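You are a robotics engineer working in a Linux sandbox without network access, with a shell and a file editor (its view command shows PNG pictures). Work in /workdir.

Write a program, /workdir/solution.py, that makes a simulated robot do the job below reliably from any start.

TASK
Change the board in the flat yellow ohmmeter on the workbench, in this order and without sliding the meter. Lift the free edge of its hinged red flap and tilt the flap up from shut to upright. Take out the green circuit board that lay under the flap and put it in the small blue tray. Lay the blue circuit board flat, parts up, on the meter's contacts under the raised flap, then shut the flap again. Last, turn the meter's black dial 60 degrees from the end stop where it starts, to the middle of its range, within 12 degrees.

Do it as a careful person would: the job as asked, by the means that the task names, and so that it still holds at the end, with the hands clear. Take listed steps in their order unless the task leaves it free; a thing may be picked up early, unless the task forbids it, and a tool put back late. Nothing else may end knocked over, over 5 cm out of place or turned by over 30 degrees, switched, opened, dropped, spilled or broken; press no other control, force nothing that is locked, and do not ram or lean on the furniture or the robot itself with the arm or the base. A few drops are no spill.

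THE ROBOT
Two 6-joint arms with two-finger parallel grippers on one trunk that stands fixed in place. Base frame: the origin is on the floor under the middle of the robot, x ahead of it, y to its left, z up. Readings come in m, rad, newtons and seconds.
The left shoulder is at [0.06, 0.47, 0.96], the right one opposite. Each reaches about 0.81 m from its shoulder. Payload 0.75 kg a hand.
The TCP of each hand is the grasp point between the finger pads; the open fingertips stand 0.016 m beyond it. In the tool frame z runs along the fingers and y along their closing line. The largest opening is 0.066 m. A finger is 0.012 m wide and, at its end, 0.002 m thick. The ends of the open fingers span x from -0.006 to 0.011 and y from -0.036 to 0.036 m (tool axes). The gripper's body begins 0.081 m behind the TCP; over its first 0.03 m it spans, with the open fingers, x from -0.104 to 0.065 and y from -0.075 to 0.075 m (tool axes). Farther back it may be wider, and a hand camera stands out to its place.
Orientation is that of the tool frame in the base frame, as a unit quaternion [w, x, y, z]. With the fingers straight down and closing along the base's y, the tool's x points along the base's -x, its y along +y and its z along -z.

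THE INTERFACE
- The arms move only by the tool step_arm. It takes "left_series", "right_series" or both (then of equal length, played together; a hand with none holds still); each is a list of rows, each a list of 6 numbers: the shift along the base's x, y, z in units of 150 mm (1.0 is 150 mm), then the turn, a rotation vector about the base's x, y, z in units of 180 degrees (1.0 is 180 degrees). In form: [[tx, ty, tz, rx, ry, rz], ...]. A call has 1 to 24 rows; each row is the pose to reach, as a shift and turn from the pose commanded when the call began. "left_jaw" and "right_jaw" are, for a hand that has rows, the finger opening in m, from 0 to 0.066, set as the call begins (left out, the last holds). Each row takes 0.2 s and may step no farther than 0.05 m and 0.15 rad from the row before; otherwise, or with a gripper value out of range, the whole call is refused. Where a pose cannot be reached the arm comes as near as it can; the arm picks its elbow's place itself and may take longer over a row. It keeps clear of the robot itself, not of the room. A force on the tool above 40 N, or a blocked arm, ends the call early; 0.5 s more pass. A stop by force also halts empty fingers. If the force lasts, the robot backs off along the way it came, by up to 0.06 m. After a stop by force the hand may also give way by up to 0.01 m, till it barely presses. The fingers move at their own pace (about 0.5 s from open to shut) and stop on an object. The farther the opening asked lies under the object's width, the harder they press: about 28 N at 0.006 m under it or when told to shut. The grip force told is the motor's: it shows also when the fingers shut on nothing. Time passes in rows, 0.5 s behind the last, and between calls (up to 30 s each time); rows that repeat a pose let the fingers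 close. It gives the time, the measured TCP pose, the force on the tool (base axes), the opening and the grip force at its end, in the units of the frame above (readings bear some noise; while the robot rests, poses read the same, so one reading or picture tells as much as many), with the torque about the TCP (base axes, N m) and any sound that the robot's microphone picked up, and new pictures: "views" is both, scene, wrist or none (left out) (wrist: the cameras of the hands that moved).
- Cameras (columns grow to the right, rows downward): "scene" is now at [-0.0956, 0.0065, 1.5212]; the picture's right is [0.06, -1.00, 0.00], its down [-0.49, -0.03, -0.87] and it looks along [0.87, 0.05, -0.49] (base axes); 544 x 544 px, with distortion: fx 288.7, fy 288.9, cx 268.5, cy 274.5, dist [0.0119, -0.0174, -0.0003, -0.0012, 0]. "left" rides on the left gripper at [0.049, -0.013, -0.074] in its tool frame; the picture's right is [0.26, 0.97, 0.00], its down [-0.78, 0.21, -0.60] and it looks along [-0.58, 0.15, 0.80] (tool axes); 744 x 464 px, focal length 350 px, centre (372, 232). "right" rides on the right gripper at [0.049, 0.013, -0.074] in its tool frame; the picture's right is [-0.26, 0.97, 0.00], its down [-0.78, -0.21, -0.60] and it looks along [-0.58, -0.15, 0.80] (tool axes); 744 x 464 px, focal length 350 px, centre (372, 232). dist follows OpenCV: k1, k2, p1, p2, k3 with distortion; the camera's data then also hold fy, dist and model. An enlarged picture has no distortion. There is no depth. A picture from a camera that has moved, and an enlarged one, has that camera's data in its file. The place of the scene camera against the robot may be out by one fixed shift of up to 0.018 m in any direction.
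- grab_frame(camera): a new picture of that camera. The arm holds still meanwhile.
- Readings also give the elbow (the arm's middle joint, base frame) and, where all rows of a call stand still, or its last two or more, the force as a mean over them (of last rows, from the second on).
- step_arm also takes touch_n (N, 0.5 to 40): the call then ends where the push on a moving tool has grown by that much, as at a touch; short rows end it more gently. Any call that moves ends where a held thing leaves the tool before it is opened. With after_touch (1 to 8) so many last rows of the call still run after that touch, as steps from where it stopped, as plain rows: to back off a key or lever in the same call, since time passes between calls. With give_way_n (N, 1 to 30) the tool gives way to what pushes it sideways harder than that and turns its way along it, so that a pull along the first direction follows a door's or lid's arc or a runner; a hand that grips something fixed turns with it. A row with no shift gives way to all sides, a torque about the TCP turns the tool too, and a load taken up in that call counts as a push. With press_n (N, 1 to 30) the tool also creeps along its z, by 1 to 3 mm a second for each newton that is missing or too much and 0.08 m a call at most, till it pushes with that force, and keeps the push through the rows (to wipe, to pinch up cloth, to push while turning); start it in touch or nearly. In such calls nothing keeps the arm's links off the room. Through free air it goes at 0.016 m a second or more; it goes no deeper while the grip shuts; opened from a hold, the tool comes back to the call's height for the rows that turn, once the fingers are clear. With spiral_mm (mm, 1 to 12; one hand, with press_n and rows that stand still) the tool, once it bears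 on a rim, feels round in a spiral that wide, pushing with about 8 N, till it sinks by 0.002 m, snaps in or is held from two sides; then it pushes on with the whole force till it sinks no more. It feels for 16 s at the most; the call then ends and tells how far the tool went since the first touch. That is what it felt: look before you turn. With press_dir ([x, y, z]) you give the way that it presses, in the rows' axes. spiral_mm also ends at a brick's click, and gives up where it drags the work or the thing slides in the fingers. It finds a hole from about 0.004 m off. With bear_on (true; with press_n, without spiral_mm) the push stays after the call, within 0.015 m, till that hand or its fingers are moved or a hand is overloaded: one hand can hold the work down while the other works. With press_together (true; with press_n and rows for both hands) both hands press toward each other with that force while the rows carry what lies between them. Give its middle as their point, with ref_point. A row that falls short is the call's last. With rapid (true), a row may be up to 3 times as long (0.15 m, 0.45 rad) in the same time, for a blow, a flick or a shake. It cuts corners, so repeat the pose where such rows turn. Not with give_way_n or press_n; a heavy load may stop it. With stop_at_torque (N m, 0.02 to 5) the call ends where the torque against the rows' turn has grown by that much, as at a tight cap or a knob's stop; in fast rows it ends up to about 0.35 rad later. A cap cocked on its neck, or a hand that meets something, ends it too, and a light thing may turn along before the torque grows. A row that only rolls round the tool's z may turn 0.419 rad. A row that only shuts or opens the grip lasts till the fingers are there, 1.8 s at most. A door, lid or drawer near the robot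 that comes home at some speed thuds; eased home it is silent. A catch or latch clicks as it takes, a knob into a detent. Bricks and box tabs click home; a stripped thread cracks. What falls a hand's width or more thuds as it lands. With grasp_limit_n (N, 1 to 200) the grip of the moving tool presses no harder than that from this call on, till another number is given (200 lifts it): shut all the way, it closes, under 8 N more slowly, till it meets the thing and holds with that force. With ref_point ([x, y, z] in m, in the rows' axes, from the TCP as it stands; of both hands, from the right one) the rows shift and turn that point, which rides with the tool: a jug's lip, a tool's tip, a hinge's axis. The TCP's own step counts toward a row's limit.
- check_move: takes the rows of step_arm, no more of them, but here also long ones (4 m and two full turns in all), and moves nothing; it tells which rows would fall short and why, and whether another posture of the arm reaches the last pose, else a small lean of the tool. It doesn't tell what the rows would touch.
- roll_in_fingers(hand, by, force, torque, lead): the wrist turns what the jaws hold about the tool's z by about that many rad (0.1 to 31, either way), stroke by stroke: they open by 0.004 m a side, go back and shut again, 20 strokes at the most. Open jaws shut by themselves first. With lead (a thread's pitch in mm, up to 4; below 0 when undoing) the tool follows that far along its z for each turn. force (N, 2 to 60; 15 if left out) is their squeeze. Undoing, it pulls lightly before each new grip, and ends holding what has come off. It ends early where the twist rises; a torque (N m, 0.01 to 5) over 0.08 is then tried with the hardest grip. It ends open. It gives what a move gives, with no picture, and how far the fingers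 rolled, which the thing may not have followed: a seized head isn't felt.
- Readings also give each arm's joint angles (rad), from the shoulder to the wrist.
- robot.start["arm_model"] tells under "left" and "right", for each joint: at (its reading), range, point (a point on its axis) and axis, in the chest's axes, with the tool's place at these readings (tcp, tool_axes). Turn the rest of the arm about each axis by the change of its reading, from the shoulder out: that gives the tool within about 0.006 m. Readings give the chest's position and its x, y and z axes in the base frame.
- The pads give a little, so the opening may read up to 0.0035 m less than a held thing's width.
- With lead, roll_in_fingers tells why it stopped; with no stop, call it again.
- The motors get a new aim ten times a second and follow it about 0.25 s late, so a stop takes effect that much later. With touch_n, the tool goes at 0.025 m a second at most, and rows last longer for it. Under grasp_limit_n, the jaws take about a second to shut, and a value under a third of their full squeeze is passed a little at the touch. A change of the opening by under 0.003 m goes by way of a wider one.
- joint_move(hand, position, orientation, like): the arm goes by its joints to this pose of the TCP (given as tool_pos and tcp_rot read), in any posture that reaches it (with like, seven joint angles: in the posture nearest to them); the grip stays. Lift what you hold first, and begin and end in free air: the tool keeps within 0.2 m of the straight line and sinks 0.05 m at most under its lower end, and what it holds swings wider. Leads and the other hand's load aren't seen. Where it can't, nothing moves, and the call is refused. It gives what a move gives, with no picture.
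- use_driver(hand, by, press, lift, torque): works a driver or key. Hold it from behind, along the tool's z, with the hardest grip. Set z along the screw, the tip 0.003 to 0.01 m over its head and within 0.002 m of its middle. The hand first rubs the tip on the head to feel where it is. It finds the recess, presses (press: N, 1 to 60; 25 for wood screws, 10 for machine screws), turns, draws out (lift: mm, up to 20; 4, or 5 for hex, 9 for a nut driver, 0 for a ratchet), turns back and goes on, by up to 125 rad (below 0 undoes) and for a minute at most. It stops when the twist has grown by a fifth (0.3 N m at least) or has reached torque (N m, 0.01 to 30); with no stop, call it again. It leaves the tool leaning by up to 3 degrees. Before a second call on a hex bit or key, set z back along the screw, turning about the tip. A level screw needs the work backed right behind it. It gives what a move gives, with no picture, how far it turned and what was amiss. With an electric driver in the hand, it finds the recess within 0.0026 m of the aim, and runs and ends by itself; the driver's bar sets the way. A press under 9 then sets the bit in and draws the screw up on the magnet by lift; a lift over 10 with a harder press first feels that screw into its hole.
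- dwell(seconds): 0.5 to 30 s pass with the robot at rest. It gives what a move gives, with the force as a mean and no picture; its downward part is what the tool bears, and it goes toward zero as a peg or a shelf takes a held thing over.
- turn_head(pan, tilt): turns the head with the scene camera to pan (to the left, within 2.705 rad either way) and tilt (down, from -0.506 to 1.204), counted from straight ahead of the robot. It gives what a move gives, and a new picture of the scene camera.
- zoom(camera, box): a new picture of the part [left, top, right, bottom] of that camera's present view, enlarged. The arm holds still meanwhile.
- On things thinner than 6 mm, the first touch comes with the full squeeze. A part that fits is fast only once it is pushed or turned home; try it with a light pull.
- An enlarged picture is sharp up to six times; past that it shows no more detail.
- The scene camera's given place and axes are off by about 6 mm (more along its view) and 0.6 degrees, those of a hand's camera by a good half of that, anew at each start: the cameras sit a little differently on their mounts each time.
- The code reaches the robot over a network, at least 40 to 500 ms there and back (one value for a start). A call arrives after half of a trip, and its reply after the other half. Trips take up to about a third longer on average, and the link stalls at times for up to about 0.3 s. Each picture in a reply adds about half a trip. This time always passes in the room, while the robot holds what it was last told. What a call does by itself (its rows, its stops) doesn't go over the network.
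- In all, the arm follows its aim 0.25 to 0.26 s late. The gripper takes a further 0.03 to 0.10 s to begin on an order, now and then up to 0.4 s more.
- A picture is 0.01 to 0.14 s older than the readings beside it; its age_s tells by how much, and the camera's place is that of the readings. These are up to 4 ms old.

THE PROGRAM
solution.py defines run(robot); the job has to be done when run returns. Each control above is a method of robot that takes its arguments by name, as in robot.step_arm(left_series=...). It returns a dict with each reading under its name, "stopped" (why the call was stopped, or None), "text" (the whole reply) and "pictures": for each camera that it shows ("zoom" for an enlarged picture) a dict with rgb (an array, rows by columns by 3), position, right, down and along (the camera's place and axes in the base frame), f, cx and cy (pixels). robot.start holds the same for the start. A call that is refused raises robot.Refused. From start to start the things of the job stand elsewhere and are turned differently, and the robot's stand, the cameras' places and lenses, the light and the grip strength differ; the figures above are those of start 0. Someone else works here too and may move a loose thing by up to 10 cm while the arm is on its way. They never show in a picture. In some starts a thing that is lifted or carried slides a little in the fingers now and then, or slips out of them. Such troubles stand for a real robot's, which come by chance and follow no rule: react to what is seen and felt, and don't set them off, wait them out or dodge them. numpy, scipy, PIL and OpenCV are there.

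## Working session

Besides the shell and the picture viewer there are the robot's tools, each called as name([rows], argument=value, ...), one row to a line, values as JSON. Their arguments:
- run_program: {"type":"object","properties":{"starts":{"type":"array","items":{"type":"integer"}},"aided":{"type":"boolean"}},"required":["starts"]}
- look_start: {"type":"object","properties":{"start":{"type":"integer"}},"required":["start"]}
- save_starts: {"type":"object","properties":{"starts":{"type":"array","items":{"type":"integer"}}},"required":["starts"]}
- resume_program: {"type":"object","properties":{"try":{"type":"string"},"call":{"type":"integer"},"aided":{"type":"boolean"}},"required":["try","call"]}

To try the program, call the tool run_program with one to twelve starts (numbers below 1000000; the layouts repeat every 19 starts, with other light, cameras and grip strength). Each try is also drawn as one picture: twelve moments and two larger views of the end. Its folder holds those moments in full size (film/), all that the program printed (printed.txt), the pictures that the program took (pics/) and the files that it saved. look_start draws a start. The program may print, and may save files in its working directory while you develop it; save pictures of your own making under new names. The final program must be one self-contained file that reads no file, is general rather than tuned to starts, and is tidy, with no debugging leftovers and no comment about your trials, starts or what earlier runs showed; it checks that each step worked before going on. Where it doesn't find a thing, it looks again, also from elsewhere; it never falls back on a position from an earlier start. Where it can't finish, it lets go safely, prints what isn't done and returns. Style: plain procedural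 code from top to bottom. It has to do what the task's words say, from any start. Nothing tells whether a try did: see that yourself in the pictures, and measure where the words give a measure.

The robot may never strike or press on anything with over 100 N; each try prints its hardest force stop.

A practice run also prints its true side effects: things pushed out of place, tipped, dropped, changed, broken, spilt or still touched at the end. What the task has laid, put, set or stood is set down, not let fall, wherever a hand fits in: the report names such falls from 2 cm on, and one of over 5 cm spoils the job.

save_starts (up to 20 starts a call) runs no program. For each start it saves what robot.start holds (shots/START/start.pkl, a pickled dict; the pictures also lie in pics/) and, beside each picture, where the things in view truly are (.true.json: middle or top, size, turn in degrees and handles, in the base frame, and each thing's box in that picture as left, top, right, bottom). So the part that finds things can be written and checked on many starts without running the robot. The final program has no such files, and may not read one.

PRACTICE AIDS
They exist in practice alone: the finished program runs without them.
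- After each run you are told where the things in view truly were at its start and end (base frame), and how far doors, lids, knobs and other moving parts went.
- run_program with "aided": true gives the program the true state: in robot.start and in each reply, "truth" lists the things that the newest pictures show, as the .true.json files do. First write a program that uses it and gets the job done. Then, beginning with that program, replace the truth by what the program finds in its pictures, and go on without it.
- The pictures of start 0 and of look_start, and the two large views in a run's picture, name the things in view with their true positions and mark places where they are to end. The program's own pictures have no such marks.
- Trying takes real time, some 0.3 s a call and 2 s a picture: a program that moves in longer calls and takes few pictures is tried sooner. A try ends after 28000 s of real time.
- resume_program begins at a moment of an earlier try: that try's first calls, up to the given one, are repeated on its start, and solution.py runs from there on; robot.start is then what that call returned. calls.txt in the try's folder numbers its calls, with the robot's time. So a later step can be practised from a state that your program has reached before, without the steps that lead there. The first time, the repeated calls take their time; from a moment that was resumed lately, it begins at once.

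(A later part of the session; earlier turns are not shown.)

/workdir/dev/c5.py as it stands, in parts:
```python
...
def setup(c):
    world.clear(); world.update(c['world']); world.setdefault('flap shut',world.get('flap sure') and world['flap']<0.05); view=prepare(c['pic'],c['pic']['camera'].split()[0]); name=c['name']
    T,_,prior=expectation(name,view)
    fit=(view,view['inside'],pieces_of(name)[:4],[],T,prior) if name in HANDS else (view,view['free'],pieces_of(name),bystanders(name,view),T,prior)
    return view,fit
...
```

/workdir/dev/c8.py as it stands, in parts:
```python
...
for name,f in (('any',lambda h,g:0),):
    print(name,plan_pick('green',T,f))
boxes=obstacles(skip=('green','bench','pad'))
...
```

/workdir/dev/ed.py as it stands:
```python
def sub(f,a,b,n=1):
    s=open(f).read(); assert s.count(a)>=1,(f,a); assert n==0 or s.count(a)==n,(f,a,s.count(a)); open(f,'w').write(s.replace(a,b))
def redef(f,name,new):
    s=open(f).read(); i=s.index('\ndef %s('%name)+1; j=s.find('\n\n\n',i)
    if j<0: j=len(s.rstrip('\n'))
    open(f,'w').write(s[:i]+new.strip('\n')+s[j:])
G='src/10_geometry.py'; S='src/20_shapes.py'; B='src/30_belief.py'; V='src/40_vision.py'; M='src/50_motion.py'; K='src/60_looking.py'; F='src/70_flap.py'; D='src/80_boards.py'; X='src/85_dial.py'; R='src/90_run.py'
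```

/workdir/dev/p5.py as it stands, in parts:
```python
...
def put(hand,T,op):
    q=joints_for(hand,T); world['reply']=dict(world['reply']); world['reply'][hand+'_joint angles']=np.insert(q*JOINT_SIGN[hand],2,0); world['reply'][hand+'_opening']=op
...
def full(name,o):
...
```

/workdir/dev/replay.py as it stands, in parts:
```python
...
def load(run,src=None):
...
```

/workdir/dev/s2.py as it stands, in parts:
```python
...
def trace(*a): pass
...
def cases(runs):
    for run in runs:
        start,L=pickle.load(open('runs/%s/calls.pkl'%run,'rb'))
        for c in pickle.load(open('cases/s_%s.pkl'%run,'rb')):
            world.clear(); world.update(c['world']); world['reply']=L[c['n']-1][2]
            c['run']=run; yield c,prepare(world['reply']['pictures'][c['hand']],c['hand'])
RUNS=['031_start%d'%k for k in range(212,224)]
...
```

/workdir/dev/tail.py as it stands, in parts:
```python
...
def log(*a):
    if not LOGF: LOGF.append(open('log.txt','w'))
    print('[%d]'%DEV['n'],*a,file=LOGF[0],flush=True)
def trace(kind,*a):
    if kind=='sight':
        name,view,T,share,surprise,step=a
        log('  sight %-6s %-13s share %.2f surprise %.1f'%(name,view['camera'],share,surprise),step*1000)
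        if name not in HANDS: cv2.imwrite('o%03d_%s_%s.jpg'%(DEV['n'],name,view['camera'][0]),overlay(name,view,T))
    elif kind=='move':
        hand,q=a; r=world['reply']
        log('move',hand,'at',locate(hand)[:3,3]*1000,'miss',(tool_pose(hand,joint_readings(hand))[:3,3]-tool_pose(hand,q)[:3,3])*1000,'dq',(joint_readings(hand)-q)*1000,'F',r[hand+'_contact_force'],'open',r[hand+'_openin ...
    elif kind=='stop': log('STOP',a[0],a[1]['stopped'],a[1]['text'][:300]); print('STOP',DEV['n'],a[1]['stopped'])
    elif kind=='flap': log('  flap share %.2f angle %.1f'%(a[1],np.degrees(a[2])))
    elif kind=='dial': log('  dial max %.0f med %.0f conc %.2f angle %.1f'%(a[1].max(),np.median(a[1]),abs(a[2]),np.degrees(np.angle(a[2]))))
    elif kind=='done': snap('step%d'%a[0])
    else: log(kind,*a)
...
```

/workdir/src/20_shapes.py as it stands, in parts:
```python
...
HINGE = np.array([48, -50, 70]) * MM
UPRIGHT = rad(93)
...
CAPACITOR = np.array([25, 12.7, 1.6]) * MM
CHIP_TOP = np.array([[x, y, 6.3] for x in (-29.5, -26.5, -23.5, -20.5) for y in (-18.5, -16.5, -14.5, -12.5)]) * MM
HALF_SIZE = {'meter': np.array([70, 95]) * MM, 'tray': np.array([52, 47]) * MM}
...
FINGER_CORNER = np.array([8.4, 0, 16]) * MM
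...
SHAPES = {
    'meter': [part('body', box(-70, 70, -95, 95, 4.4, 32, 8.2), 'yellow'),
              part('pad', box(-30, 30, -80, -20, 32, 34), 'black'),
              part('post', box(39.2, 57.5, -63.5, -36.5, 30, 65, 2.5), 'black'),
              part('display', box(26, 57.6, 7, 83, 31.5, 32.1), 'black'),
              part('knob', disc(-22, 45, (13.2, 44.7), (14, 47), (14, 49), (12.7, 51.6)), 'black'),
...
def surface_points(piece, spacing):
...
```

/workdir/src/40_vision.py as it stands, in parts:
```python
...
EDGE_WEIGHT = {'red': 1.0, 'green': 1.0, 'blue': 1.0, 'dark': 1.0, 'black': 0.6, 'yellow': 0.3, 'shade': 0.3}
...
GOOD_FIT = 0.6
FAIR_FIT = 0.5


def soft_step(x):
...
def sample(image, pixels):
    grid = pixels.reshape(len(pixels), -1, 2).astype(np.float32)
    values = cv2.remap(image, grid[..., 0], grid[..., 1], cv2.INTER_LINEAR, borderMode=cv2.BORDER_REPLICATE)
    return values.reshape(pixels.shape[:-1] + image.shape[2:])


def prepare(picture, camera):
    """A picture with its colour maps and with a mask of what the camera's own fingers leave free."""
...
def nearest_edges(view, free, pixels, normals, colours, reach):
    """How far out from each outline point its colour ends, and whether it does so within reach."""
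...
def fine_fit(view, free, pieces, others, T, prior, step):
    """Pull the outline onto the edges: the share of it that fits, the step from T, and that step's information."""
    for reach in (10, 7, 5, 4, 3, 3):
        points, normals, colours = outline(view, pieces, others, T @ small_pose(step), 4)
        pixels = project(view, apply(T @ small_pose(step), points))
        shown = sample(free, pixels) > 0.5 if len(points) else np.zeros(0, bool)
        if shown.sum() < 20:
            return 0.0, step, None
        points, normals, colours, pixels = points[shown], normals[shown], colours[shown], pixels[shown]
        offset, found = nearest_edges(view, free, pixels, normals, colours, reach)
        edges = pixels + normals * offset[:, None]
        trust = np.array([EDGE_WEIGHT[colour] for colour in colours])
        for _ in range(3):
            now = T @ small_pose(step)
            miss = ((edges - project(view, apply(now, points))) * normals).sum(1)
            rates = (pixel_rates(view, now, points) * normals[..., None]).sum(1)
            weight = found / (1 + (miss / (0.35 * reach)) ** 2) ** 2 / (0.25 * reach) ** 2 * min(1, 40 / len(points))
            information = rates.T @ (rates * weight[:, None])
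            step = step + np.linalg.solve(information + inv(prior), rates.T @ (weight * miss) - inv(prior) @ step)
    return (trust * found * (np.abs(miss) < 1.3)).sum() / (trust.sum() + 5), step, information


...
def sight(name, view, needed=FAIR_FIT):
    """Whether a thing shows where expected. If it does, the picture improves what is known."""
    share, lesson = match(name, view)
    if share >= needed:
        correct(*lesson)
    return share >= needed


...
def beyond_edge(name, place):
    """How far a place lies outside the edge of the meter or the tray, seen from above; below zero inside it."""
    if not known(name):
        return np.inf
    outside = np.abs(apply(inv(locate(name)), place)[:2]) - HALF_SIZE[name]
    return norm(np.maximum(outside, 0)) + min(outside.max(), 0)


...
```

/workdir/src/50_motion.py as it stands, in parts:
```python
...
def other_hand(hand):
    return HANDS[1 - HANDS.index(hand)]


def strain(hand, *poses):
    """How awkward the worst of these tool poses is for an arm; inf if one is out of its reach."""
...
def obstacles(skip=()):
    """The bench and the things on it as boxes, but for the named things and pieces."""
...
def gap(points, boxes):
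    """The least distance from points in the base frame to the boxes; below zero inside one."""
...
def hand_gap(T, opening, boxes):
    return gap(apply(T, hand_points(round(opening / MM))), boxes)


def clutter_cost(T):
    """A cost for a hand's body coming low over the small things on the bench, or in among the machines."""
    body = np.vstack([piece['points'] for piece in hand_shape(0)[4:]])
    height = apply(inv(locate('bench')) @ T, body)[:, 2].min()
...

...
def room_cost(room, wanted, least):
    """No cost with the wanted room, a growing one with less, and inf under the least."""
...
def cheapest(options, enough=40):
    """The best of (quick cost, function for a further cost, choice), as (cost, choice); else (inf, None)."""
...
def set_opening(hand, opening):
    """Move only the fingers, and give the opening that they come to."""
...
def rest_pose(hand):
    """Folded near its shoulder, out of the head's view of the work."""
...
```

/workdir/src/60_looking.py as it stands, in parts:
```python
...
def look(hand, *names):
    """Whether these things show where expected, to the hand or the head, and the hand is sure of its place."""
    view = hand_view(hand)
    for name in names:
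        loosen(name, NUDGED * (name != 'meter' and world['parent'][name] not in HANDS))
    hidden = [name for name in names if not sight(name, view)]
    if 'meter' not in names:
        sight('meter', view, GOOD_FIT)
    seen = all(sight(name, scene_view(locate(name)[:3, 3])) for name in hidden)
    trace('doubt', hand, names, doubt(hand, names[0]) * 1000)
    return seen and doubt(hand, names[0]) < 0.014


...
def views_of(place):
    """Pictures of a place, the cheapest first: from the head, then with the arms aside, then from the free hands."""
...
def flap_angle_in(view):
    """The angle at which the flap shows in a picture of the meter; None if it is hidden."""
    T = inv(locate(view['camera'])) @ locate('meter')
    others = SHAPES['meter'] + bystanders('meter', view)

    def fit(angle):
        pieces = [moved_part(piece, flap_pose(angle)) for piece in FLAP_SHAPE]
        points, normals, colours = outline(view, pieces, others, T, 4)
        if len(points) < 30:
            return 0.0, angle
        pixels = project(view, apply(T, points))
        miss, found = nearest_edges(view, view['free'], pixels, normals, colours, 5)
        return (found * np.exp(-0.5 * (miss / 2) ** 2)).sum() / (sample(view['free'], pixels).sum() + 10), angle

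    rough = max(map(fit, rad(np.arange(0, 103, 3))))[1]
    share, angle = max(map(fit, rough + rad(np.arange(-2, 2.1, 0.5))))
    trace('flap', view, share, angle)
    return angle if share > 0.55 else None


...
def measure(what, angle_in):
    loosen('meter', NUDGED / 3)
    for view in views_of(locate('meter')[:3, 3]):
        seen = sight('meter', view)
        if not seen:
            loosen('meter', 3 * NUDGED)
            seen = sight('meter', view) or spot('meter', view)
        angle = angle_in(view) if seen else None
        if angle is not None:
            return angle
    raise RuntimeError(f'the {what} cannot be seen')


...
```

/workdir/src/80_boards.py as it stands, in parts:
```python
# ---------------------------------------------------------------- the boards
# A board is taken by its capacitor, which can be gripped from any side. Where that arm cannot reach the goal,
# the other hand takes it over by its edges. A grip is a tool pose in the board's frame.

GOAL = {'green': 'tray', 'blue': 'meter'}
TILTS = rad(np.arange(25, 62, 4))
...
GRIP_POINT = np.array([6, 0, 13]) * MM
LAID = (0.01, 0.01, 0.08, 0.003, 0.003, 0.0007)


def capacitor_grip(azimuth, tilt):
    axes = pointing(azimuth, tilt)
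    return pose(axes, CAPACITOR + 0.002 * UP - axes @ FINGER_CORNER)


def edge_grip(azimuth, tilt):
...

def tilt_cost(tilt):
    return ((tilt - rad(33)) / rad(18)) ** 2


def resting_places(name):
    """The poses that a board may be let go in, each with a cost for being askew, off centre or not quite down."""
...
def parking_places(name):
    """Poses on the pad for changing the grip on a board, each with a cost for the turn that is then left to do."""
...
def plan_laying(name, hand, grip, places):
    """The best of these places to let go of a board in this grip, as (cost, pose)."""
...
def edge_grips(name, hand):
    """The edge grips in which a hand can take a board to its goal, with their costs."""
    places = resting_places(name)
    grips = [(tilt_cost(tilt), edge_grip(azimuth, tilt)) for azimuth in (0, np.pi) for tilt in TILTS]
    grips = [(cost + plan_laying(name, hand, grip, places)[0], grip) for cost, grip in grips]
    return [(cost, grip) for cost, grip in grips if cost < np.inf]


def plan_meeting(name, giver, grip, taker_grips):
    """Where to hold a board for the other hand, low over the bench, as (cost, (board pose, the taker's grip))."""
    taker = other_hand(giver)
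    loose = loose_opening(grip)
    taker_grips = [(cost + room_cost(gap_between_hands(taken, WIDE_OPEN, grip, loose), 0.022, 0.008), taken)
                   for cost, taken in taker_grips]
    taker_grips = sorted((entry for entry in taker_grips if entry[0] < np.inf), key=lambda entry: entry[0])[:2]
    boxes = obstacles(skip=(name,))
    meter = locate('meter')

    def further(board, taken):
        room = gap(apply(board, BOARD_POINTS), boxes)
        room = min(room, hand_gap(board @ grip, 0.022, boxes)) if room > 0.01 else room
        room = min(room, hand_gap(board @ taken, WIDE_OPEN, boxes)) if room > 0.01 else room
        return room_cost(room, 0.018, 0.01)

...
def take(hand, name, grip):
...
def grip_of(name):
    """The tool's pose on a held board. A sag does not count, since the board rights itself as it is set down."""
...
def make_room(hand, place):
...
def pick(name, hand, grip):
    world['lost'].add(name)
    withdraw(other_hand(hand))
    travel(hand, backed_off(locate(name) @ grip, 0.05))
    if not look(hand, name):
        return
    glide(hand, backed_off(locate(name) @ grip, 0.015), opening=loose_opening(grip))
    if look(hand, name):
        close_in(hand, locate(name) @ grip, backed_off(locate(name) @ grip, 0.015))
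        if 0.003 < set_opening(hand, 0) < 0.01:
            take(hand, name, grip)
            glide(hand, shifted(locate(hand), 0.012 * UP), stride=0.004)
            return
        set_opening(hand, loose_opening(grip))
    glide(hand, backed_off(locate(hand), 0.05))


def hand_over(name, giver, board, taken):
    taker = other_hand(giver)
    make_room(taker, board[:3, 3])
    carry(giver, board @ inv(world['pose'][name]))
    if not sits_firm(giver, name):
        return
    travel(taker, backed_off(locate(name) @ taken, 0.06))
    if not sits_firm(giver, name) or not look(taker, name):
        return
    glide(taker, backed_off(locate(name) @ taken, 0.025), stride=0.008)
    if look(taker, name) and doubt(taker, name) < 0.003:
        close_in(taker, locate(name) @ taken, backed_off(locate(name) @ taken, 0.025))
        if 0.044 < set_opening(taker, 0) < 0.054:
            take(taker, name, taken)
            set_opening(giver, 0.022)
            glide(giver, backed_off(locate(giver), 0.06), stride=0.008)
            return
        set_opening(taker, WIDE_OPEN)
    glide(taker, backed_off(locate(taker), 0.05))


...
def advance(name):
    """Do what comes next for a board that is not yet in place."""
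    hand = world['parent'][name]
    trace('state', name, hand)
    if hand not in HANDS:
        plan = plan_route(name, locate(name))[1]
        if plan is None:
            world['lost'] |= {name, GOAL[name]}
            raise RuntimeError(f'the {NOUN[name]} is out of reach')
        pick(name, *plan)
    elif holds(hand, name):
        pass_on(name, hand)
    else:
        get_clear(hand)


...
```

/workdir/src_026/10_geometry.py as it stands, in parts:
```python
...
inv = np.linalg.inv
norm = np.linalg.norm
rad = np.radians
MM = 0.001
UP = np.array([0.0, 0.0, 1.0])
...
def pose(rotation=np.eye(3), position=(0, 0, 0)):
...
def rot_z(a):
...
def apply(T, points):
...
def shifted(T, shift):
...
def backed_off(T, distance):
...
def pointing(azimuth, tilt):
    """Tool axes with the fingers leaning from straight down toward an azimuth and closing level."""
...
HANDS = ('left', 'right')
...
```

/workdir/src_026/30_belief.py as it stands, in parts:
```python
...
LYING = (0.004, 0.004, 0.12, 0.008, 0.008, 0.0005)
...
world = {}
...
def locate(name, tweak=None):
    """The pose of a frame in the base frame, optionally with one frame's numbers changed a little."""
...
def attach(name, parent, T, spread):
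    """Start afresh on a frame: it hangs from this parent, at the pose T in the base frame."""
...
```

View /tmp/m1.png

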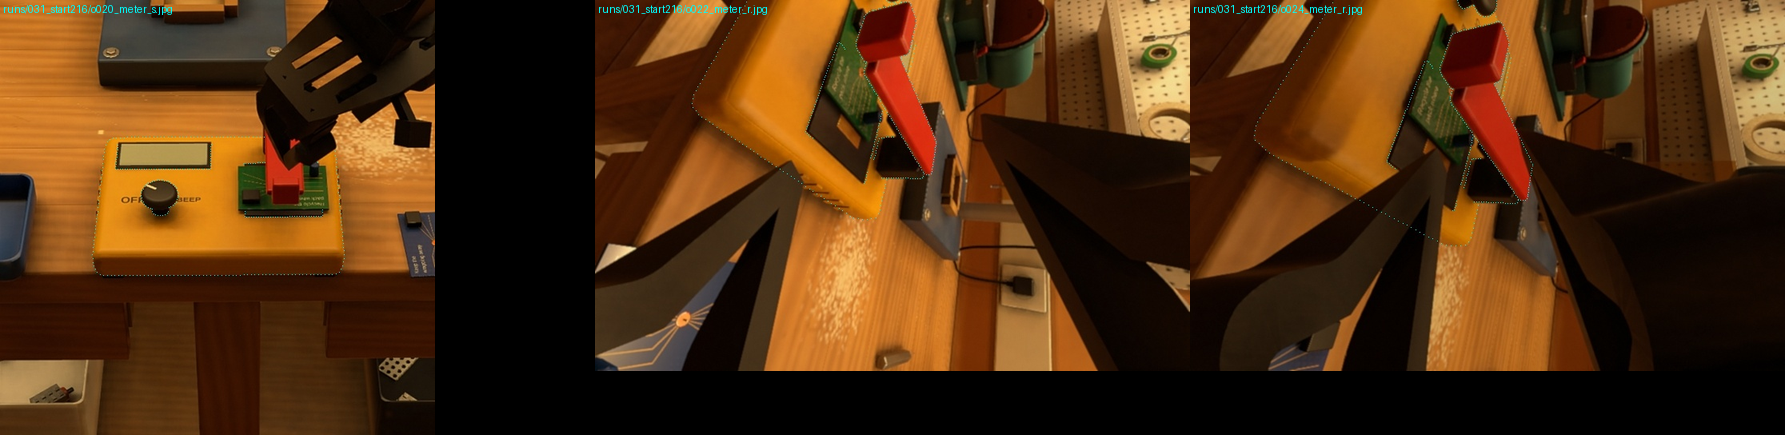

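```bash
cd /workdir && python3 - <<'E'
exec(open('dev/ed.py').read())
sub(V,'''        shown = sample(free, pixels) > 0.5 if len(points) else np.zeros(0, bool)
        if shown.sum() < 20:
            return 0.0, step, None
        points, normals, colours, pixels = points[shown], normals[shown], colours[shown], pixels[shown]
        offset, found = nearest_edges(view, free, pixels, normals, colours, reach)
        edges = pixels + normals * offset[:, None]
        trust = np.array([EDGE_WEIGHT[colour] for colour in colours])
''','''        shown = sample(free, pixels) > 0.5 if len(points) else np.zeros(0, bool)
        points, normals, colours, pixels = points[shown], normals[shown], colours[shown], pixels[shown]
        trust = np.array([EDGE_WEIGHT[colour] for colour in colours])
        if trust.sum() < LEAST_OUTLINE:
            return 0.0, step, None
        offset, found = nearest_edges(view, free, pixels, normals, colours, reach)
        edges = pixels + normals * offset[:, None]
''')
sub(V,'FAIR_FIT = 0.5\n','FAIR_FIT = 0.5\nLEAST_OUTLINE = 32\n')
sub(K,'''    hidden = [name for name in names if not sight(name, view)]
    if 'meter' not in names:
        sight('meter', view, GOOD_FIT)
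''','''    if 'meter' not in names:
        sight('meter', view, GOOD_FIT)
    hidden = [name for name in names if not sight(name, view)]
''')
sub(K,'''            return 0.0, angle
''','''            return 0.0, angle, 0.0
''')
sub(K,'''        return (found * np.exp(-0.5 * (miss / 2) ** 2)).sum() / (sample(view['free'], pixels).sum() + 10), angle
''','''        fits = found * np.exp(-0.5 * (miss / 2) ** 2)
        on_free_edge = norm((points - HINGE)[:, ::2], axis=1) > 0.1
        return fits.sum() / (sample(view['free'], pixels).sum() + 10), angle, fits[on_free_edge].sum()
''')
sub(K,'''    share, angle = max(map(fit, rough + rad(np.arange(-2, 2.1, 0.5))))
    trace('flap', view, share, angle)
    return angle if share > 0.55 else None''','''    share, angle, edge_points = max(map(fit, rough + rad(np.arange(-2, 2.1, 0.5))))
    trace('flap', view, share, angle, edge_points)
    return angle if share > 0.55 and edge_points > 3 else None''')
sub(K,'''None if it is hidden."""''','''None if its free edge is hidden."""''')
sub(K,'''    for view in views_of(locate('meter')[:3, 3]):
        seen = sight('meter', view)''','''    for view in views_of(apply(locate('meter'), HINGE / 2)):
        seen = sight('meter', view)''')
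sub('dev/tail.py',"log('  flap share %.2f angle %.1f'%(a[1],np.degrees(a[2])))","log('  flap share %.2f angle %.1f edge %.1f'%(a[1],np.degrees(a[2]),a[3]))")
E
cat > dev/s4.py <<'E'
import sys; sys.argv.append('x'); exec(open('dev/s2.py').read())
last=None; out=[]
for c,view in cases(RUNS):
    key=(c['run'],c['n'])
    if c['caller']!='look/sight' or key==last: continue
    last=key
    if c['name']=='meter': continue
    import copy
    w0=copy.deepcopy({k:v for k,v in world.items() if k!='reply'}); res=[]
    for order in ((c['name'],'meter'),('meter',c['name'])):
        world.update(copy.deepcopy(w0))
        ok={n:sight(n,view,GOOD_FIT if n=='meter' else FAIR_FIT) for n in order}
        res.append((ok,[(inv(locate(n))@locate(c['hand']))[:3,3]*1000 for n in (c['name'],'meter')]))
    d=[norm(a-b) for a,b in zip(res[0][1],res[1][1])]; out.append(d)
    if max(d)>1.5 or res[0][0]!=res[1][0]: print(key,res[0][0],res[1][0],np.array(d))
print(len(out),np.median(out,0))
E
python3 dev/s4.py
```

```text
('031_start216', 34) {'green': np.True_, 'meter': np.True_} {'meter': np.True_, 'green': False} [26.   1.4]
('031_start217', 62) {'blue': np.True_, 'meter': np.False_} {'meter': np.True_, 'blue': np.True_} [1.3 1.7]
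('031_start221', 45) {'green': np.True_, 'meter': np.True_} {'meter': np.False_, 'green': np.True_} [0.2 0.4]
('031_start223', 59) {'tray': np.True_, 'meter': np.True_} {'meter': False, 'tray': np.True_} [0.3 1.1]
97 [0. 0.]
```

```bash
cd /workdir && cat > dev/s5.py <<'E'
"""Flap readings with the present code, on the recorded pictures."""
exec(open('dev/lib.py').read())
import re
def trace(kind,*a):
    if kind=='flap': global R; R='%.2f/%.1f/%.1f'%(a[1],np.degrees(a[2]),a[3])
for d in sorted(glob.glob('runs/023_*')+glob.glob('runs/031_*')):
    start,L=pickle.load(open(d+'/calls.pkl','rb')); snaps=[pickle.load(open(p,'rb')) for p in sorted(glob.glob(d+'/snap_step*.pkl'))]
    o=[]
    for n in [int(m) for m in re.findall(r'\[(\d+)\]   flap',open(d+'/log.txt').read())]:
        if 'zoom' not in L[n-1][2]['pictures']: continue
        world.clear(); world.update(pickle.loads(pickle.dumps(min(snaps,key=lambda s:abs(s[0]-n))[1])))
        world['reply']=[r for _,_,r in L[:n] if 'left_joint angles' in r][-1]; world['flap shut']=False
        view=prepare(L[n-1][2]['pictures']['zoom'],'scene'); sight('meter',view); flap_angle_in(view); o.append(R)
    print(d[-3:],*o)
E
python3 dev/s5.py
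```

```text
120 0.77/0.0/12.3 0.83/94.0/0.0 0.00/104.0/0.0 0.83/93.5/0.0 0.83/0.0/12.3 0.86/0.0/12.4
121 0.67/1.0/9.8 0.86/93.5/3.0 0.85/93.0/3.0 0.77/0.5/5.6 0.79/0.5/8.3
122 0.70/0.5/12.4 0.85/92.0/0.0 0.70/92.0/0.0 0.76/0.5/8.7 0.77/0.0/9.3
123 0.81/0.5/13.6 0.85/94.5/0.0 0.67/94.5/0.0 0.80/-0.5/9.4 0.82/0.0/9.5
124 0.80/0.5/11.8 0.87/93.0/0.0 0.74/92.0/0.0 0.69/0.0/6.6 0.69/0.5/7.8
125 0.78/0.5/12.8 0.86/96.5/0.0 0.73/96.0/0.0 0.79/0.5/11.1 0.79/0.0/8.4
126 0.73/0.0/12.3 0.85/94.0/0.0 0.52/92.0/0.0 0.83/94.0/0.0 0.79/0.0/10.5 0.81/0.0/11.7
127 0.79/0.0/13.8 0.85/93.0/0.0 0.84/93.0/0.0 0.84/0.0/11.5 0.84/0.0/12.6
128 0.83/0.5/13.1 0.83/92.5/0.0 0.84/95.5/0.0 0.86/0.0/13.3 0.86/0.0/13.3
129 0.84/0.0/13.3 0.86/93.0/1.0 0.80/92.5/0.0 0.76/-0.5/9.5 0.76/0.0/11.0
130 0.86/0.5/14.3 0.85/95.5/0.0 0.84/96.5/0.0 0.77/0.0/10.6 0.78/0.5/12.0
131 0.82/0.5/11.5 0.83/94.5/0.0 0.84/94.5/0.0 0.87/0.0/12.7 0.87/0.0/12.9
212 0.81/0.0/12.8 0.84/93.0/0.0 0.00/104.0/0.0 0.83/93.0/0.0 0.84/0.0/12.8 0.85/0.0/13.2
213 0.75/0.5/11.4 0.89/101.0/0.0 0.85/95.0/0.0 0.81/-1.5/11.2 0.79/-1.5/11.3
214 0.81/0.5/11.6 0.86/92.5/0.0 0.85/95.0/0.0 0.87/0.5/11.3 0.84/0.5/10.3
215 0.79/0.5/12.4 0.86/95.5/0.0 0.80/95.0/0.0 0.83/0.0/12.2 0.83/0.5/10.8
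216 0.76/0.5/11.4 0.85/94.0/0.0 0.83/94.5/0.0 0.80/0.0/11.6 0.82/0.0/11.8
217 0.69/0.0/11.7 0.85/91.5/0.0 0.67/91.0/0.0 0.73/0.0/10.3 0.75/0.0/10.5
218 0.82/0.0/14.6 0.84/94.0/0.0 0.23/97.5/0.0 0.84/94.0/0.0 0.83/0.5/12.2 0.86/0.0/13.1
219 0.75/0.5/11.5 0.87/93.0/0.0 0.73/92.5/0.0 0.82/0.0/8.7 0.85/0.5/11.1
220 0.84/0.0/12.7 0.87/94.0/0.0 0.66/94.5/0.0 0.87/0.0/12.5 0.87/0.0/12.6
221 0.74/0.0/13.7 0.84/92.5/0.0 0.56/92.0/0.0 0.69/0.5/8.6 0.70/0.0/9.9
222 0.81/0.0/13.7 0.85/93.0/0.0 0.84/93.0/0.0 0.82/0.0/13.4 0.82/0.0/12.7
223 0.81/0.5/12.2 0.88/92.0/0.9 0.86/92.0/0.8 0.84/0.5/12.5 0.86/0.0/12.4
```

```bash
cd /workdir && cat dev/p6.py | head -50; ls dev
```

```text
NOMAIN2=1; exec(open('/workdir/dev/p5.py').read())
def rect_gap(a,b):
    P=apply(locate(a),surface_points(SHAPES[a][0],0.01)); T=locate(b); s=SHAPES[b][0]['points']
    lo,hi=s.min(0),s.max(0); lo[2]=-1;hi[2]=1
    return gap(P,[(inv(T),lo,hi)])
for seed in map(int,sys.argv[1:]):
    rng=np.random.default_rng(seed); i=seed%19; setup(i); o=['%d(%d)'%(seed,i)]
    for name in('tray','blue'):
        T0=locate(name)
        while 1:
            a=rng.uniform(0,2*np.pi); d=rng.uniform(0.04,0.1); T=shifted(T0,d*np.array([np.cos(a),np.sin(a),0]))@pose(rot_z(rng.uniform(-.5,.5)))
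            attach(name,'bench',T,LYING); uv=(inv(locate('meter'))@T)[:2,3]
            if -0.03<uv[0]<(0.085 if name=='tray' else 0.12) and rect_gap(name,'meter')>0.008 and (i==1 or T[0,3]<(0.69 if name=='tray' else 0.73)): break
        o.append('%s%s'%(name[0],np.round(uv*1000).astype(int)))
    job(o); print(*o,flush=True)
base0.py
base1.py
build.py
c1.py
c2.py
c3.py
c4.py
c5.py
c6.py
c7.py
c8.py
c9.py
collect.py
d116.py
d137.py
d64.py
d65.py
d88.py
data.py
drop.py
dump.py
e1.py
e2.py
e3.py
e4.py
e5.py
ed.py
f1.py
f2.py
final.py
final_026.py
fit0.pkl
fit1.pkl
full.py
hyst.py
kin.py
layouts.py
lg.sh
lib.py
model.py
mont.py
moved.py
p1.py
p2.py
p3.py
p4.py
p5.py
p6.py
plot.py
replay.py
s1.py
s2.py
s4.py
s5.py
sm.sh
t1.py
t2.py
t3.py
t4.py
t5.py
t6.py
t7.py
tail.py
tr.py
u1.py
u2.py
u3.py
v1.py
vis.py
```

```bash
cd /workdir && cat dev/p5.py; grep -n "def setup" -A22 dev/p[1-4].py | head -40
```

```text
# whole-route check incl. carries and travels, kinematic only
NOMAIN=1; exec(open('/workdir/dev/p2.py').read())
def put(hand,T,op):
    q=joints_for(hand,T); world['reply']=dict(world['reply']); world['reply'][hand+'_joint angles']=np.insert(q*JOINT_SIGN[hand],2,0); world['reply'][hand+'_opening']=op
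def follow(hand,path,opening=None,free=True):
    q=path[-1]; put(hand,tool_pose(hand,q),world['reply'][hand+'_opening'] if opening is None else opening)
def pc(hand,goal,o):
    t=time.time(); st=plan_carry(hand,locate(hand),goal)
    if st is None: o.append('CARRY NONE'); 
    else:
        P=np.vstack([hand_points(opening_mm(hand)),apply(world['pose'][load_of(hand)],BOARD_POINTS)]); b=obstacles(skip=(load_of(hand),))
        o.append('c%d h%.0f g%.0f %.0fs'%(len(st),max(T[2,3] for T in st)*1000-800,1000*min(gap(apply(T,P),b) for T in between(st,0.008,0.1)),time.time()-t))
    put(hand,goal,world['reply'][hand+'_opening'])
def full(name,o):
  for leg in range(3):
    t=time.time(); c,p=plan_route(name,locate(name))
    if p is None: o.append(name+' NONE %.0fs'%(time.time()-t)); return False
    h,g=p; T=locate(name)@g; o.append('| %s %s c%.1f r%.0f %.0fs'%(h[0],desc(T),c,1000*norm(wrist_offset(h,T)),time.time()-t))
    withdraw(other_hand(h)); travel(h,backed_off(T,0.05)); put(h,T,0.0064); take(h,name,g); put(h,shifted(T,0.012*UP),0.0064)
    sup=GOAL[name]; b=plan_laying(name,h,g,resting_places(name))[1]
    if b is None:
        m=plan_meeting(name,h,g,edge_grips(name,other_hand(h)))[1]
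        if m is None: b=plan_laying(name,h,g,parking_places(name))[1]; sup='meter'; o.append('park')
        else:
            b,g2=m; pc(h,b@g,o); k=other_hand(h); travel(k,backed_off(b@g2,0.06)); put(k,b@g2,0.049); take(k,name,g2); put(h,backed_off(b@g,0.06),0.022); h,g=k,g2
            o.append('meet'); b=plan_laying(name,h,g,resting_places(name))[1]
    make_room(other_hand(h),b[:3,3])
    pc(h,shifted(b@g,(0.842-b[2,3] if sup=='tray' else 0.02)*UP),o)
    o.append('lay %s z%.0f r%.0f'%(desc(b@g),b[2,3]*1000-800,1000*norm(wrist_offset(h,b@g))))
    attach(name,sup,pose(b[:3,:3],[*b[:2,3],0.8035 if sup=='tray' else 0.834]),LAID); put(h,backed_off(b@g,0.05),loose_opening(g))
    if in_place(name): return True
def job(o):
    for h in HANDS: put(h,rest_pose(h),0.066)
    world['flap']=UPRIGHT
    try:
        for name in BOARDS: full(name,o)
    except RuntimeError as e: o.append('ERR %s'%e)
if 'NOMAIN2' not in globals():
  for i in (map(int,sys.argv[1:]) if sys.argv[1:] else range(19)):
    setup(i); o=[str(i)]; job(o); print(*o,flush=True)
dev/p1.py:3:def setup(i):
dev/p1.py-4-    r=Obj(); r.start=pickle.load(open(f'shots/{i}/start.pkl','rb')); begin(r); T=truth(i)
dev/p1.py-5-    yaw=rad(T['green']['yaw']-90) if 'green' in T else rad(T['ohmmeter']['yaw']+90)
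dev/p1.py-6-    if 'ohmmeter' in T: c=np.array(T['ohmmeter']['centre'][:2]); yaw=rad(T['ohmmeter']['yaw']+90)
dev/p1.py-7-    else: c=np.array(T['green']['centre'][:2])+[0,0.05]; yaw=0
dev/p1.py-8-    attach('meter','bench',pose(rot_z(yaw),[*c,0.8]),LYING); attach('green','meter',locate('meter')@pose(rot_z(-np.pi/2),PAD),LYING)
dev/p1.py-9-    attach('tray','bench',pose(rot_z(rad(T['parts tray']['yaw'])),[*T['parts tray']['centre'][:2],0.8]),LYING)
dev/p1.py-10-    attach('blue','bench',pose(rot_z(rad(T['blue']['yaw']+180)),[*T['blue']['centre'][:2],0.8]),LYING)
dev/p1.py-11-if __name__=='__main__':
dev/p1.py-12-  for i in range(19):
dev/p1.py-13-    setup(i); t=time.time(); h,f=plan_fork(); world['flap']=UPRIGHT
dev/p1.py-14-    b=obstacles(skip=('flap','tab'))
dev/p1.py-15-    hand,grip=cheapest(picks('green',locate('green')))
dev/p1.py-16-    print(i,h,np.degrees(f[:2]),f[2],'%.1f'%(hand_gap(fork_pose(rad(-6),*f),FORK_OPENING,b)*1000),[joints_for(h,fork_pose(a,*f)).round(1).tolist() for a in(0,UPRIGHT)],hand,round(np.degrees(bearing(grip[:3,2]))-90),round(np.degrees(np.arccos(-grip[2,2]))),'%.1fs'%(time.time()-t))
```

```bash
cd /workdir && cat > dev/p7.py <<'E'
# green board shifted about on the meter's top
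NOMAIN2=1; exec(open('/workdir/dev/p5.py').read())
for seed in map(int,sys.argv[1:]):
    rng=np.random.default_rng(seed); i=seed%19; setup(i); T0=locate('green')
    while 1:
        a=rng.uniform(0,2*np.pi); d=rng.uniform(0.02,0.1); yaw=rng.uniform(-.5,.5)
        T=shifted(T0,d*np.array([np.cos(a),np.sin(a),0]))@pose(rot_z(yaw)); uv=(inv(locate('meter'))@T)[:2,3]
        P=apply(T,np.vstack([surface_points(p,0.004) for p in SHAPES['green']]))
        if beyond_edge('meter',T[:3,3])<-0.012 and gap(P,obstacles(skip=('green','pad','body','display')))>0.002: break
    attach('green','bench',T,LYING); o=['%d(%d)'%(seed,i),str(np.round(uv*1000)),'%.0f'%np.degrees(yaw)]
    for h in HANDS: put(h,rest_pose(h),0.066)
    world['flap']=UPRIGHT
    try: full('green',o)
    except RuntimeError as e: o.append('ERR %s'%e)
    print(*o,flush=True)
E
export OMP_NUM_THREADS=1 OPENBLAS_NUM_THREADS=1; (timeout 560 python3 dev/p7.py $(seq 0 18) > /tmp/a.log 2>&1 & timeout 560 python3 dev/p7.py $(seq 19 37) > /tmp/b.log 2>&1; wait); cat /tmp/a.log /tmp/b.log | cut -c1-190
```

```text
0(0) [-27. -82.] -26 | r -6/33 c5.4 r534 12s c2 h92 g20 0s meet c2 h83 g15 0s lay 15/49 z15 r573
1(1) [23. 30.] -11 | l -56/33 c0.0 r345 1s CARRY NONE lay 138/33 z4 r267
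2(2) [-3. -6.] 18 | l -42/53 c6.4 r593 3s c2 h82 g10 2s lay -47/53 z8 r539
3(3) [-24. -64.] -4 | r 16/37 c6.3 r495 13s c2 h91 g18 0s meet c2 h83 g18 0s lay -44/49 z15 r491
4(4) [ 11. -82.] 21 | r 61/53 c5.0 r551 11s c2 h75 g21 0s meet c2 h85 g16 1s lay -18/41 z11 r524
5(5) [ -5. -26.] -7 | r 58/45 c4.3 r547 12s c2 h93 g17 0s meet c2 h83 g15 0s lay 14/41 z7 r546
6(6) [-46. -61.] -8 | r 12/37 c6.1 r493 11s c2 h91 g18 0s meet c2 h83 g18 0s lay -38/49 z15 r487
7(7) [ 7. -7.] 21 | l -34/53 c5.6 r591 3s c2 h96 g22 0s lay 27/53 z8 r523
8(8) [-46. -31.] -23 | r -3/37 c6.0 r521 10s c2 h95 g17 0s meet c2 h81 g16 0s lay 24/49 z15 r514
9(9) [-54. -27.] -25 | r -5/37 c5.4 r502 14s c2 h91 g18 0s meet c2 h83 g18 0s lay 9/49 z15 r546
10(10) [-46. -55.] -12 | r 8/37 c5.7 r503 11s c2 h91 g18 0s meet c2 h83 g18 0s lay -3/49 z15 r523
11(11) [18. 12.] -1 | r 19/49 c6.8 r555 11s c2 h90 g18 0s meet c2 h84 g18 0s lay -31/41 z7 r463
12(12) [21. -7.] -15 | r 10/57 c4.7 r520 10s c2 h104 g25 0s meet c2 h69 g23 0s lay -87/41 z7 r555
13(13) [ -2. -24.] 26 | r 51/53 c5.5 r529 10s c2 h91 g19 0s meet c2 h69 g23 0s lay -7/45 z11 r518
14(14) [-38. -52.] 9 | r 29/33 c5.6 r508 14s c2 h92 g18 0s meet c2 h83 g18 0s lay -87/49 z15 r563
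15(15) [-34. -71.] 17 | r 37/33 c4.9 r484 12s c2 h96 g17 0s meet c2 h66 g20 0s lay 6/49 z15 r559
16(16) [-50. -72.] -23 | r -3/37 c5.5 r475 13s c2 h91 g18 0s meet c2 h83 g18 0s lay -70/49 z15 r547
17(17) [-25. -23.] -7 | r 13/37 c5.6 r532 10s c2 h91 g18 0s meet c2 h83 g17 0s lay 0/49 z15 r560
18(18) [ -4. -80.] -28 | r -8/37 c6.7 r554 9s c2 h90 g12 0s meet c2 h64 g17 0s lay -65/49 z15 r570
19(0) [-28. -58.] -19 | r 1/33 c5.4 r542 13s c2 h92 g20 0s meet c2 h83 g15 0s lay 15/49 z15 r573
20(1) [-42. -18.] -25 | l -60/33 c0.0 r294 5s CARRY NONE lay 148/33 z4 r286
21(2) [-26. -37.] 26 | l -49/57 c7.3 r589 2s c2 h95 g22 3s lay -47/57 z12 r535
22(3) [-24. -23.] -24 | r -4/37 c6.3 r531 15s c2 h91 g18 0s meet c2 h83 g18 0s lay -44/49 z15 r491
23(4) [-52. -40.] -9 | l -39/49 c1.0 r574 1s c2 h96 g24 2s lay -48/49 z4 r550
24(5) [-25.  -4.] 4 | l -51/53 c3.5 r583 5s c2 h96 g24 2s lay -56/53 z8 r532
25(6) [ 11. -33.] -16 | r 14/41 c5.7 r538 13s c2 h91 g18 0s meet c2 h84 g18 0s lay -38/45 z11 r497
26(7) [-39. -48.] -25 | l -50/49 c2.2 r587 3s c2 h82 g10 1s lay -108/49 z4 r567
27(8) [-44. -31.] 23 | r 73/41 c5.4 r555 9s c2 h97 g21 1s meet c2 h64 g16 0s lay -66/45 z11 r504
28(9) [ 11. -74.] 27 | r 67/45 c4.1 r546 12s c2 h92 g15 1s meet c2 h69 g23 0s lay -81/45 z11 r561
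29(10) [ -3. -20.] -27 | r -2/41 c5.4 r556 9s c2 h91 g18 0s meet c2 h84 g18 0s lay -3/45 z11 r532
30(11) [5. 4.] -23 | r 62/45 c4.9 r552 13s c2 h92 g15 0s meet c2 h70 g23 0s lay -31/37 z7 r475
31(12) [47.  9.] 11 green NONE 4s
32(13) [35.  6.] -7 green NONE 5s
33(14) [-39. -54.] -26 | r -6/37 c5.4 r506 14s c2 h91 g18 0s meet c2 h83 g18 0s lay -87/49 z15 r563
34(15) [-43. -43.] -6 | r 14/33 c4.9 r477 10s c2 h96 g17 1s meet c2 h66 g20 0s lay 6/49 z15 r559
35(16) [-25. -63.] 10 | r 30/33 c5.7 r507 12s c2 h92 g18 0s meet c2 h83 g18 0s lay -70/49 z15 r547
36(17) [22. -3.] 23 green NONE 4s
37(18) [  1. -20.] 12 | r 47/53 c5.5 r549 9s c2 h86 g12 0s meet c2 h67 g20 0s lay -65/41 z7 r584
```

```bash
cd /workdir && grep -n "capacitor_grip\|edge_grip(\|0\.022\|CAPACITOR\|CHIP" src/*.py | cut -c1-150; python3 - <<'E'
exec(open('dev/ed.py').read())
sub(D,'''# A board is taken by its capacitor, which can be gripped from any side. Where that arm cannot reach the goal,
# the other hand takes it over by its edges. A grip is a tool pose in the board's frame.
''','''# A board is taken by its capacitor, which can be gripped from any side, or failing that by its chip. Where that arm
# cannot reach the goal, the other hand takes it over by its edges. A grip is a tool pose in the board's frame.
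''')
sub(D,'''LAID = (0.01, 0.01, 0.08, 0.003, 0.003, 0.0007)
''','''LAID = (0.01, 0.01, 0.08, 0.003, 0.003, 0.0007)
HANDLES = [(CAPACITOR + 0.002 * UP, rad(np.arange(0, 360, 5))),
           (CHIP, rad(np.add.outer((0, 90, 180, 270), (-10, 0, 10)).ravel()))]
''')
s=open(D).read(); i=s.index('def capacitor_grip'); j=s.index('def tilt_cost')
open(D,'w').write(s[:i]+'''def grip_at(place, azimuth, tilt):
    """The grip that has the fingers' lowest corners on either side of this place on a board."""
    axes = pointing(azimuth, tilt)
    return pose(axes, place - axes @ FINGER_CORNER)


def loose_opening(grip):
    """The opening at which a grip just lets go: of the capacitor, of the chip or of the edges."""
    across = apply(grip, FINGER_CORNER)[1]
    return 0.022 if across > CAPACITOR[1] / 2 else 0.026 if across < CHIP[1] / 2 else 0.056


'''+s[j:])
sub(D,'''    grips = [(tilt_cost(tilt), edge_grip(azimuth, tilt)) for azimuth in (0, np.pi) for tilt in TILTS]
''','''    grips = [(tilt_cost(tilt), grip_at((-0.016 * np.cos(azimuth), 0, -0.0035), azimuth, tilt))
             for azimuth in (0, np.pi) for tilt in TILTS]
''')
sub(D,"hand_gap(board @ grip, 0.022, boxes)","hand_gap(board @ grip, loose, boxes)")
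redef(D,'plan_pick','''
def plan_pick(name, place, azimuths, onward):
    """The best way to take a board by a handle, as (cost, (hand, grip)); onward gives the cost of what follows."""
    board, boxes = locate(name), obstacles(skip=(name, 'bench', 'pad'))

    def further(hand, grip):
        T = board @ grip
        cost = room_cost(hand_gap(T, loose_opening(grip), boxes), 0.006, 0.002) + clutter_cost(T)
        return cost + onward(hand, grip)[0] if cost < np.inf else cost

    options = []
    for hand, azimuth, tilt in itertools.product(HANDS, azimuths, TILTS):
        grip = grip_at(place, azimuth, tilt)
        T = board @ grip
        cost = strain(hand, T, backed_off(T, 0.05), shifted(T, 0.03 * UP)) + tilt_cost(tilt)
        options.append((cost, functools.partial(further, hand, grip), (hand, grip)))
    return cheapest(options)
''')
redef(D,'plan_route','''
def plan_route(name):
    """The hand and grip that bring a board to its goal: at one go, else by both hands, else via the pad."""
    resting, parking = resting_places(name), parking_places(name)
    taker_grips = functools.lru_cache(functools.partial(edge_grips, name))
    routes = [lambda hand, grip: plan_laying(name, hand, grip, resting),
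              lambda hand, grip: plan_meeting(name, hand, grip, taker_grips(other_hand(hand))),
              lambda hand, grip: plan_laying(name, hand, grip, parking)]
    for handle, onward in itertools.product(HANDLES, routes):
        plan = plan_pick(name, *handle, onward)[1]
        if plan is not None:
            return plan
    return None
''')
sub(D,"plan_route(name, locate(name))[1]","plan_route(name)")
sub(D,"if 0.003 < set_opening(hand, 0) < 0.01:","if 0.003 < set_opening(hand, 0) < 0.016:")
sub(D,'''            take(taker, name, taken)
            set_opening(giver, 0.022)
''','''            set_opening(giver, loose_opening(grip_of(name)))
            take(taker, name, taken)
''')
sub(S,"CHIP_TOP = ","CHIP = np.array([-25.1, -15.4, 1.6]) * MM\nCHIP_TOP = ")
sub('dev/p5.py',"c,p=plan_route(name,locate(name))","p=plan_route(name); c=apply(p[1],FINGER_CORNER)[0]*1000 if p else 0")
sub('dev/p5.py',"put(h,T,0.0064); take(h,name,g); put(h,shifted(T,0.012*UP),0.0064)","op=0.0064 if c>0 else 0.012; put(h,T,op); take(h,name,g); put(h,shifted(T,0.012*UP),op)")
E
cat > dev/c9.py <<'E'
exec(open('dev/lib.py').read())
def trace(*a): pass
n,w=pickle.load(open('cases/w204.pkl','rb')); world.update(w)
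np.set_printoptions(precision=3)
T=locate('green'); print(T[:3,3]); print(plan_route('green'))
boxes=obstacles(skip=('green','bench','pad'))
R=[]
for hand,az,tilt in itertools.product(HANDS,HANDLES[1][1],range(5,80,5)):
    g=grip_at(CHIP,az,rad(tilt)); X=T@g
    s=strain(hand,X,backed_off(X,0.05),shifted(X,0.03*UP))
    if s<np.inf: R.append((round(float(hand_gap(X,0.026,boxes))*1000,1),hand,round(np.degrees(az)),tilt,round(float(s),1),round(float(hand_gap(X,0.02,boxes))*1000,1),float(clutter_cost(X))))
for r in sorted(R)[::-1][:14]: print(r)
E
python3 dev/c9.py; python3 dev/p7.py 31 32 36; python3 dev/p5.py 1
```

```text
src/20_shapes.py:11:CAPACITOR = np.array([25, 12.7, 1.6]) * MM
src/20_shapes.py:12:CHIP_TOP = np.array([[x, y, 6.3] for x in (-29.5, -26.5, -23.5, -20.5) for y in (-18.5, -16.5, -14.5, -12.5)]) * MM
src/20_shapes.py:50:    x, y, z = CAPACITOR / MM
src/40_vision.py:245:    return tint(CHIP_TOP * (-1, -1, 1)) - tint(CHIP_TOP)
src/50_motion.py:65:    return 2 * room_cost(height, 0.02, 0.008) + 40 * max(0, 0.01 - hand_gap(T, 0.022, machine_zones()))
src/80_boards.py:12:def capacitor_grip(azimuth, tilt):
src/80_boards.py:14:    return pose(axes, CAPACITOR + 0.002 * UP - axes @ FINGER_CORNER)
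src/80_boards.py:17:def edge_grip(azimuth, tilt):
src/80_boards.py:24:    by_capacitor = norm(apply(grip, FINGER_CORNER) - CAPACITOR) < 0.014
src/80_boards.py:25:    return 0.022 if by_capacitor else 0.056
src/80_boards.py:80:    grips = [(tilt_cost(tilt), edge_grip(azimuth, tilt)) for azimuth in (0, np.pi) for tilt in TILTS]
src/80_boards.py:89:    taker_grips = [(cost + room_cost(gap_between_hands(taken, WIDE_OPEN, grip, loose), 0.022, 0.008), taken)
src/80_boards.py:97:        room = min(room, hand_gap(board @ grip, 0.022, boxes)) if room > 0.01 else room
src/80_boards.py:127:        grip = capacitor_grip(azimuth, tilt)
src/80_boards.py:227:            set_opening(giver, 0.022)
src/85_dial.py:38:    if 0.022 < set_opening(hand, 0) < 0.032:
[0.598 0.027 0.821]
None
(3.4, 'left', 90, 10, 3.3, 3.4, 0.0)
(3.4, 'left', 90, 5, 0.9, 3.4, 0.17268628303355785)
(3.1, 'left', 270, 5, 0.3, 3.1, 0.0)
(3.0, 'left', 280, 5, 0.2, 3.0, 0.0)
(3.0, 'left', 100, 5, 1.2, 3.0, 0.6283019525442468)
(2.8, 'left', 260, 10, 0.3, 2.8, 0.8605191287636274)
(2.8, 'left', 260, 5, 0.4, 2.8, 0.0)
(2.8, 'left', 80, 15, 3.6, 2.8, 0.0)
(2.8, 'left', 80, 10, 1.5, 2.8, 0.0)
(2.7, 'left', 80, 5, 0.6, 2.8, 0.6393726655901634)
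(2.2, 'left', 260, 15, 0.3, 2.2, inf)
(0.5, 'left', 270, 10, 0.1, 0.5, 0.03844531924595118)
(0.4, 'left', 270, 15, 0.0, 0.4, 4.007130316352882)
(-0.1, 'left', 10, 25, 0.1, 2.3, 0.0)
31(12) [47.  9.] 11 | r 11/45 c-25.1 r586 4s park c3 h81 g10 1s lay 0/45 z34 r525 | r 20/37 c25.0 r525 9s c2 h96 g18 0s meet c2 h116 g58 0s lay 3/49 z15 r459
32(13) [35.  6.] -7 green NONE 1s
36(17) [22. -3.] 23 green NONE 1s
1 | l 35/33 c25.0 r291 4s c2 h98 g16 1s lay 128/33 z4 r286 | l 43/33 c25.0 r420 1s c3 h76 g6 3s lay 70/33 z34 r293
```

```bash
cd /workdir && python3 - <<'E'
exec(open('dev/ed.py').read())
sub(D,'''            set_opening(giver, loose_opening(grip_of(name)))
            take(taker, name, taken)
''','''            take(taker, name, taken)
            set_opening(giver, loose)
''')
sub(D,'''    taker = other_hand(giver)
    make_room(taker, board[:3, 3])
''','''    taker, loose = other_hand(giver), loose_opening(grip_of(name))
    make_room(taker, board[:3, 3])
''')
E
cat > /tmp/t.py <<'E'
src=open('/workdir/dev/p7.py').read().replace("try: full('green',o)","try: probe()")
def probe():
    T=locate('green'); boxes=obstacles(skip=('green','bench','pad')); print(T[:3,3]*1000)
    for place,azs in ((HANDLES[0][0],HANDLES[0][1]),(CHIP,rad(np.add.outer((0,90,180,270),(-20,-10,0,10,20)).ravel()))):
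        R=[]
        for hand,az,tilt in itertools.product(HANDS,azs,range(21,80,4)):
            g=grip_at(place,az,rad(tilt)); X=T@g
            s=strain(hand,X,backed_off(X,0.05),shifted(X,0.03*UP))
            if s<np.inf: R.append((round(float(hand_gap(X,loose_opening(g),boxes))*1000,1),hand[0],round(np.degrees(az)),tilt,round(float(s),1),round(float(clutter_cost(X)),1)))
        print(len(R),sorted(R)[::-1][:8])
exec(src)
E
python3 /tmp/t.py 32 36
```

```text
[ 674.2 -104.4  834. ]
149 [(1.3, 'r', 85, 57, 1.0, 0.0), (-0.0, 'r', 85, 53, 3.4, 0.0), (-0.2, 'r', 90, 57, 0.1, 0.0), (-1.6, 'r', 90, 53, 0.5, 0.0), (-1.8, 'r', 95, 57, 0.0, 0.0), (-2.2, 'r', 100, 61, 0.0, 0.0), (-2.2, 'r', 95, 61, 0.0, 0.0), (-2.2, 'r', 90, 61, 0.0, 0.0)]
34 [(1.4, 'r', 110, 45, 0.7, 0.0), (1.1, 'r', 100, 49, 1.6, 0.0), (-0.0, 'r', 110, 49, 0.1, 0.0), (-0.5, 'r', 100, 53, 0.3, 0.0), (-1.9, 'r', 160, 57, 0.0, 0.0), (-2.0, 'r', 110, 53, 0.0, 0.0), (-2.1, 'r', 160, 53, 0.3, 0.0), (-2.3, 'r', 160, 49, 1.5, 0.0)]
32(13) [35.  6.] -7
[629.9 -65.  834. ]
160 [(0.9, 'r', 60, 57, 0.6, 0.0), (0.0, 'r', 60, 53, 2.0, 0.0), (-0.2, 'r', 65, 57, 0.0, 0.0), (-1.5, 'r', 65, 53, 0.3, 0.0), (-1.8, 'r', 70, 57, 0.0, 0.0), (-2.2, 'r', 75, 61, 0.0, 0.0), (-2.2, 'r', 70, 61, 0.0, 0.0), (-2.2, 'r', 65, 61, 0.0, 0.0)]
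61 [(2.2, 'r', 110, 53, 2.5, 0.0), (2.0, 'r', 110, 49, 1.1, 0.0), (1.4, 'r', 90, 73, 0.0, inf), (1.2, 'r', 110, 45, 0.2, 0.0), (1.0, 'r', 100, 53, 2.5, 0.0), (1.0, 'r', 90, 69, 0.0, 1.7), (0.6, 'r', 100, 65, 1.6, 0.0), (0.6, 'r', 100, 49, 1.1, 0.0)]
36(17) [22. -3.] 23
```

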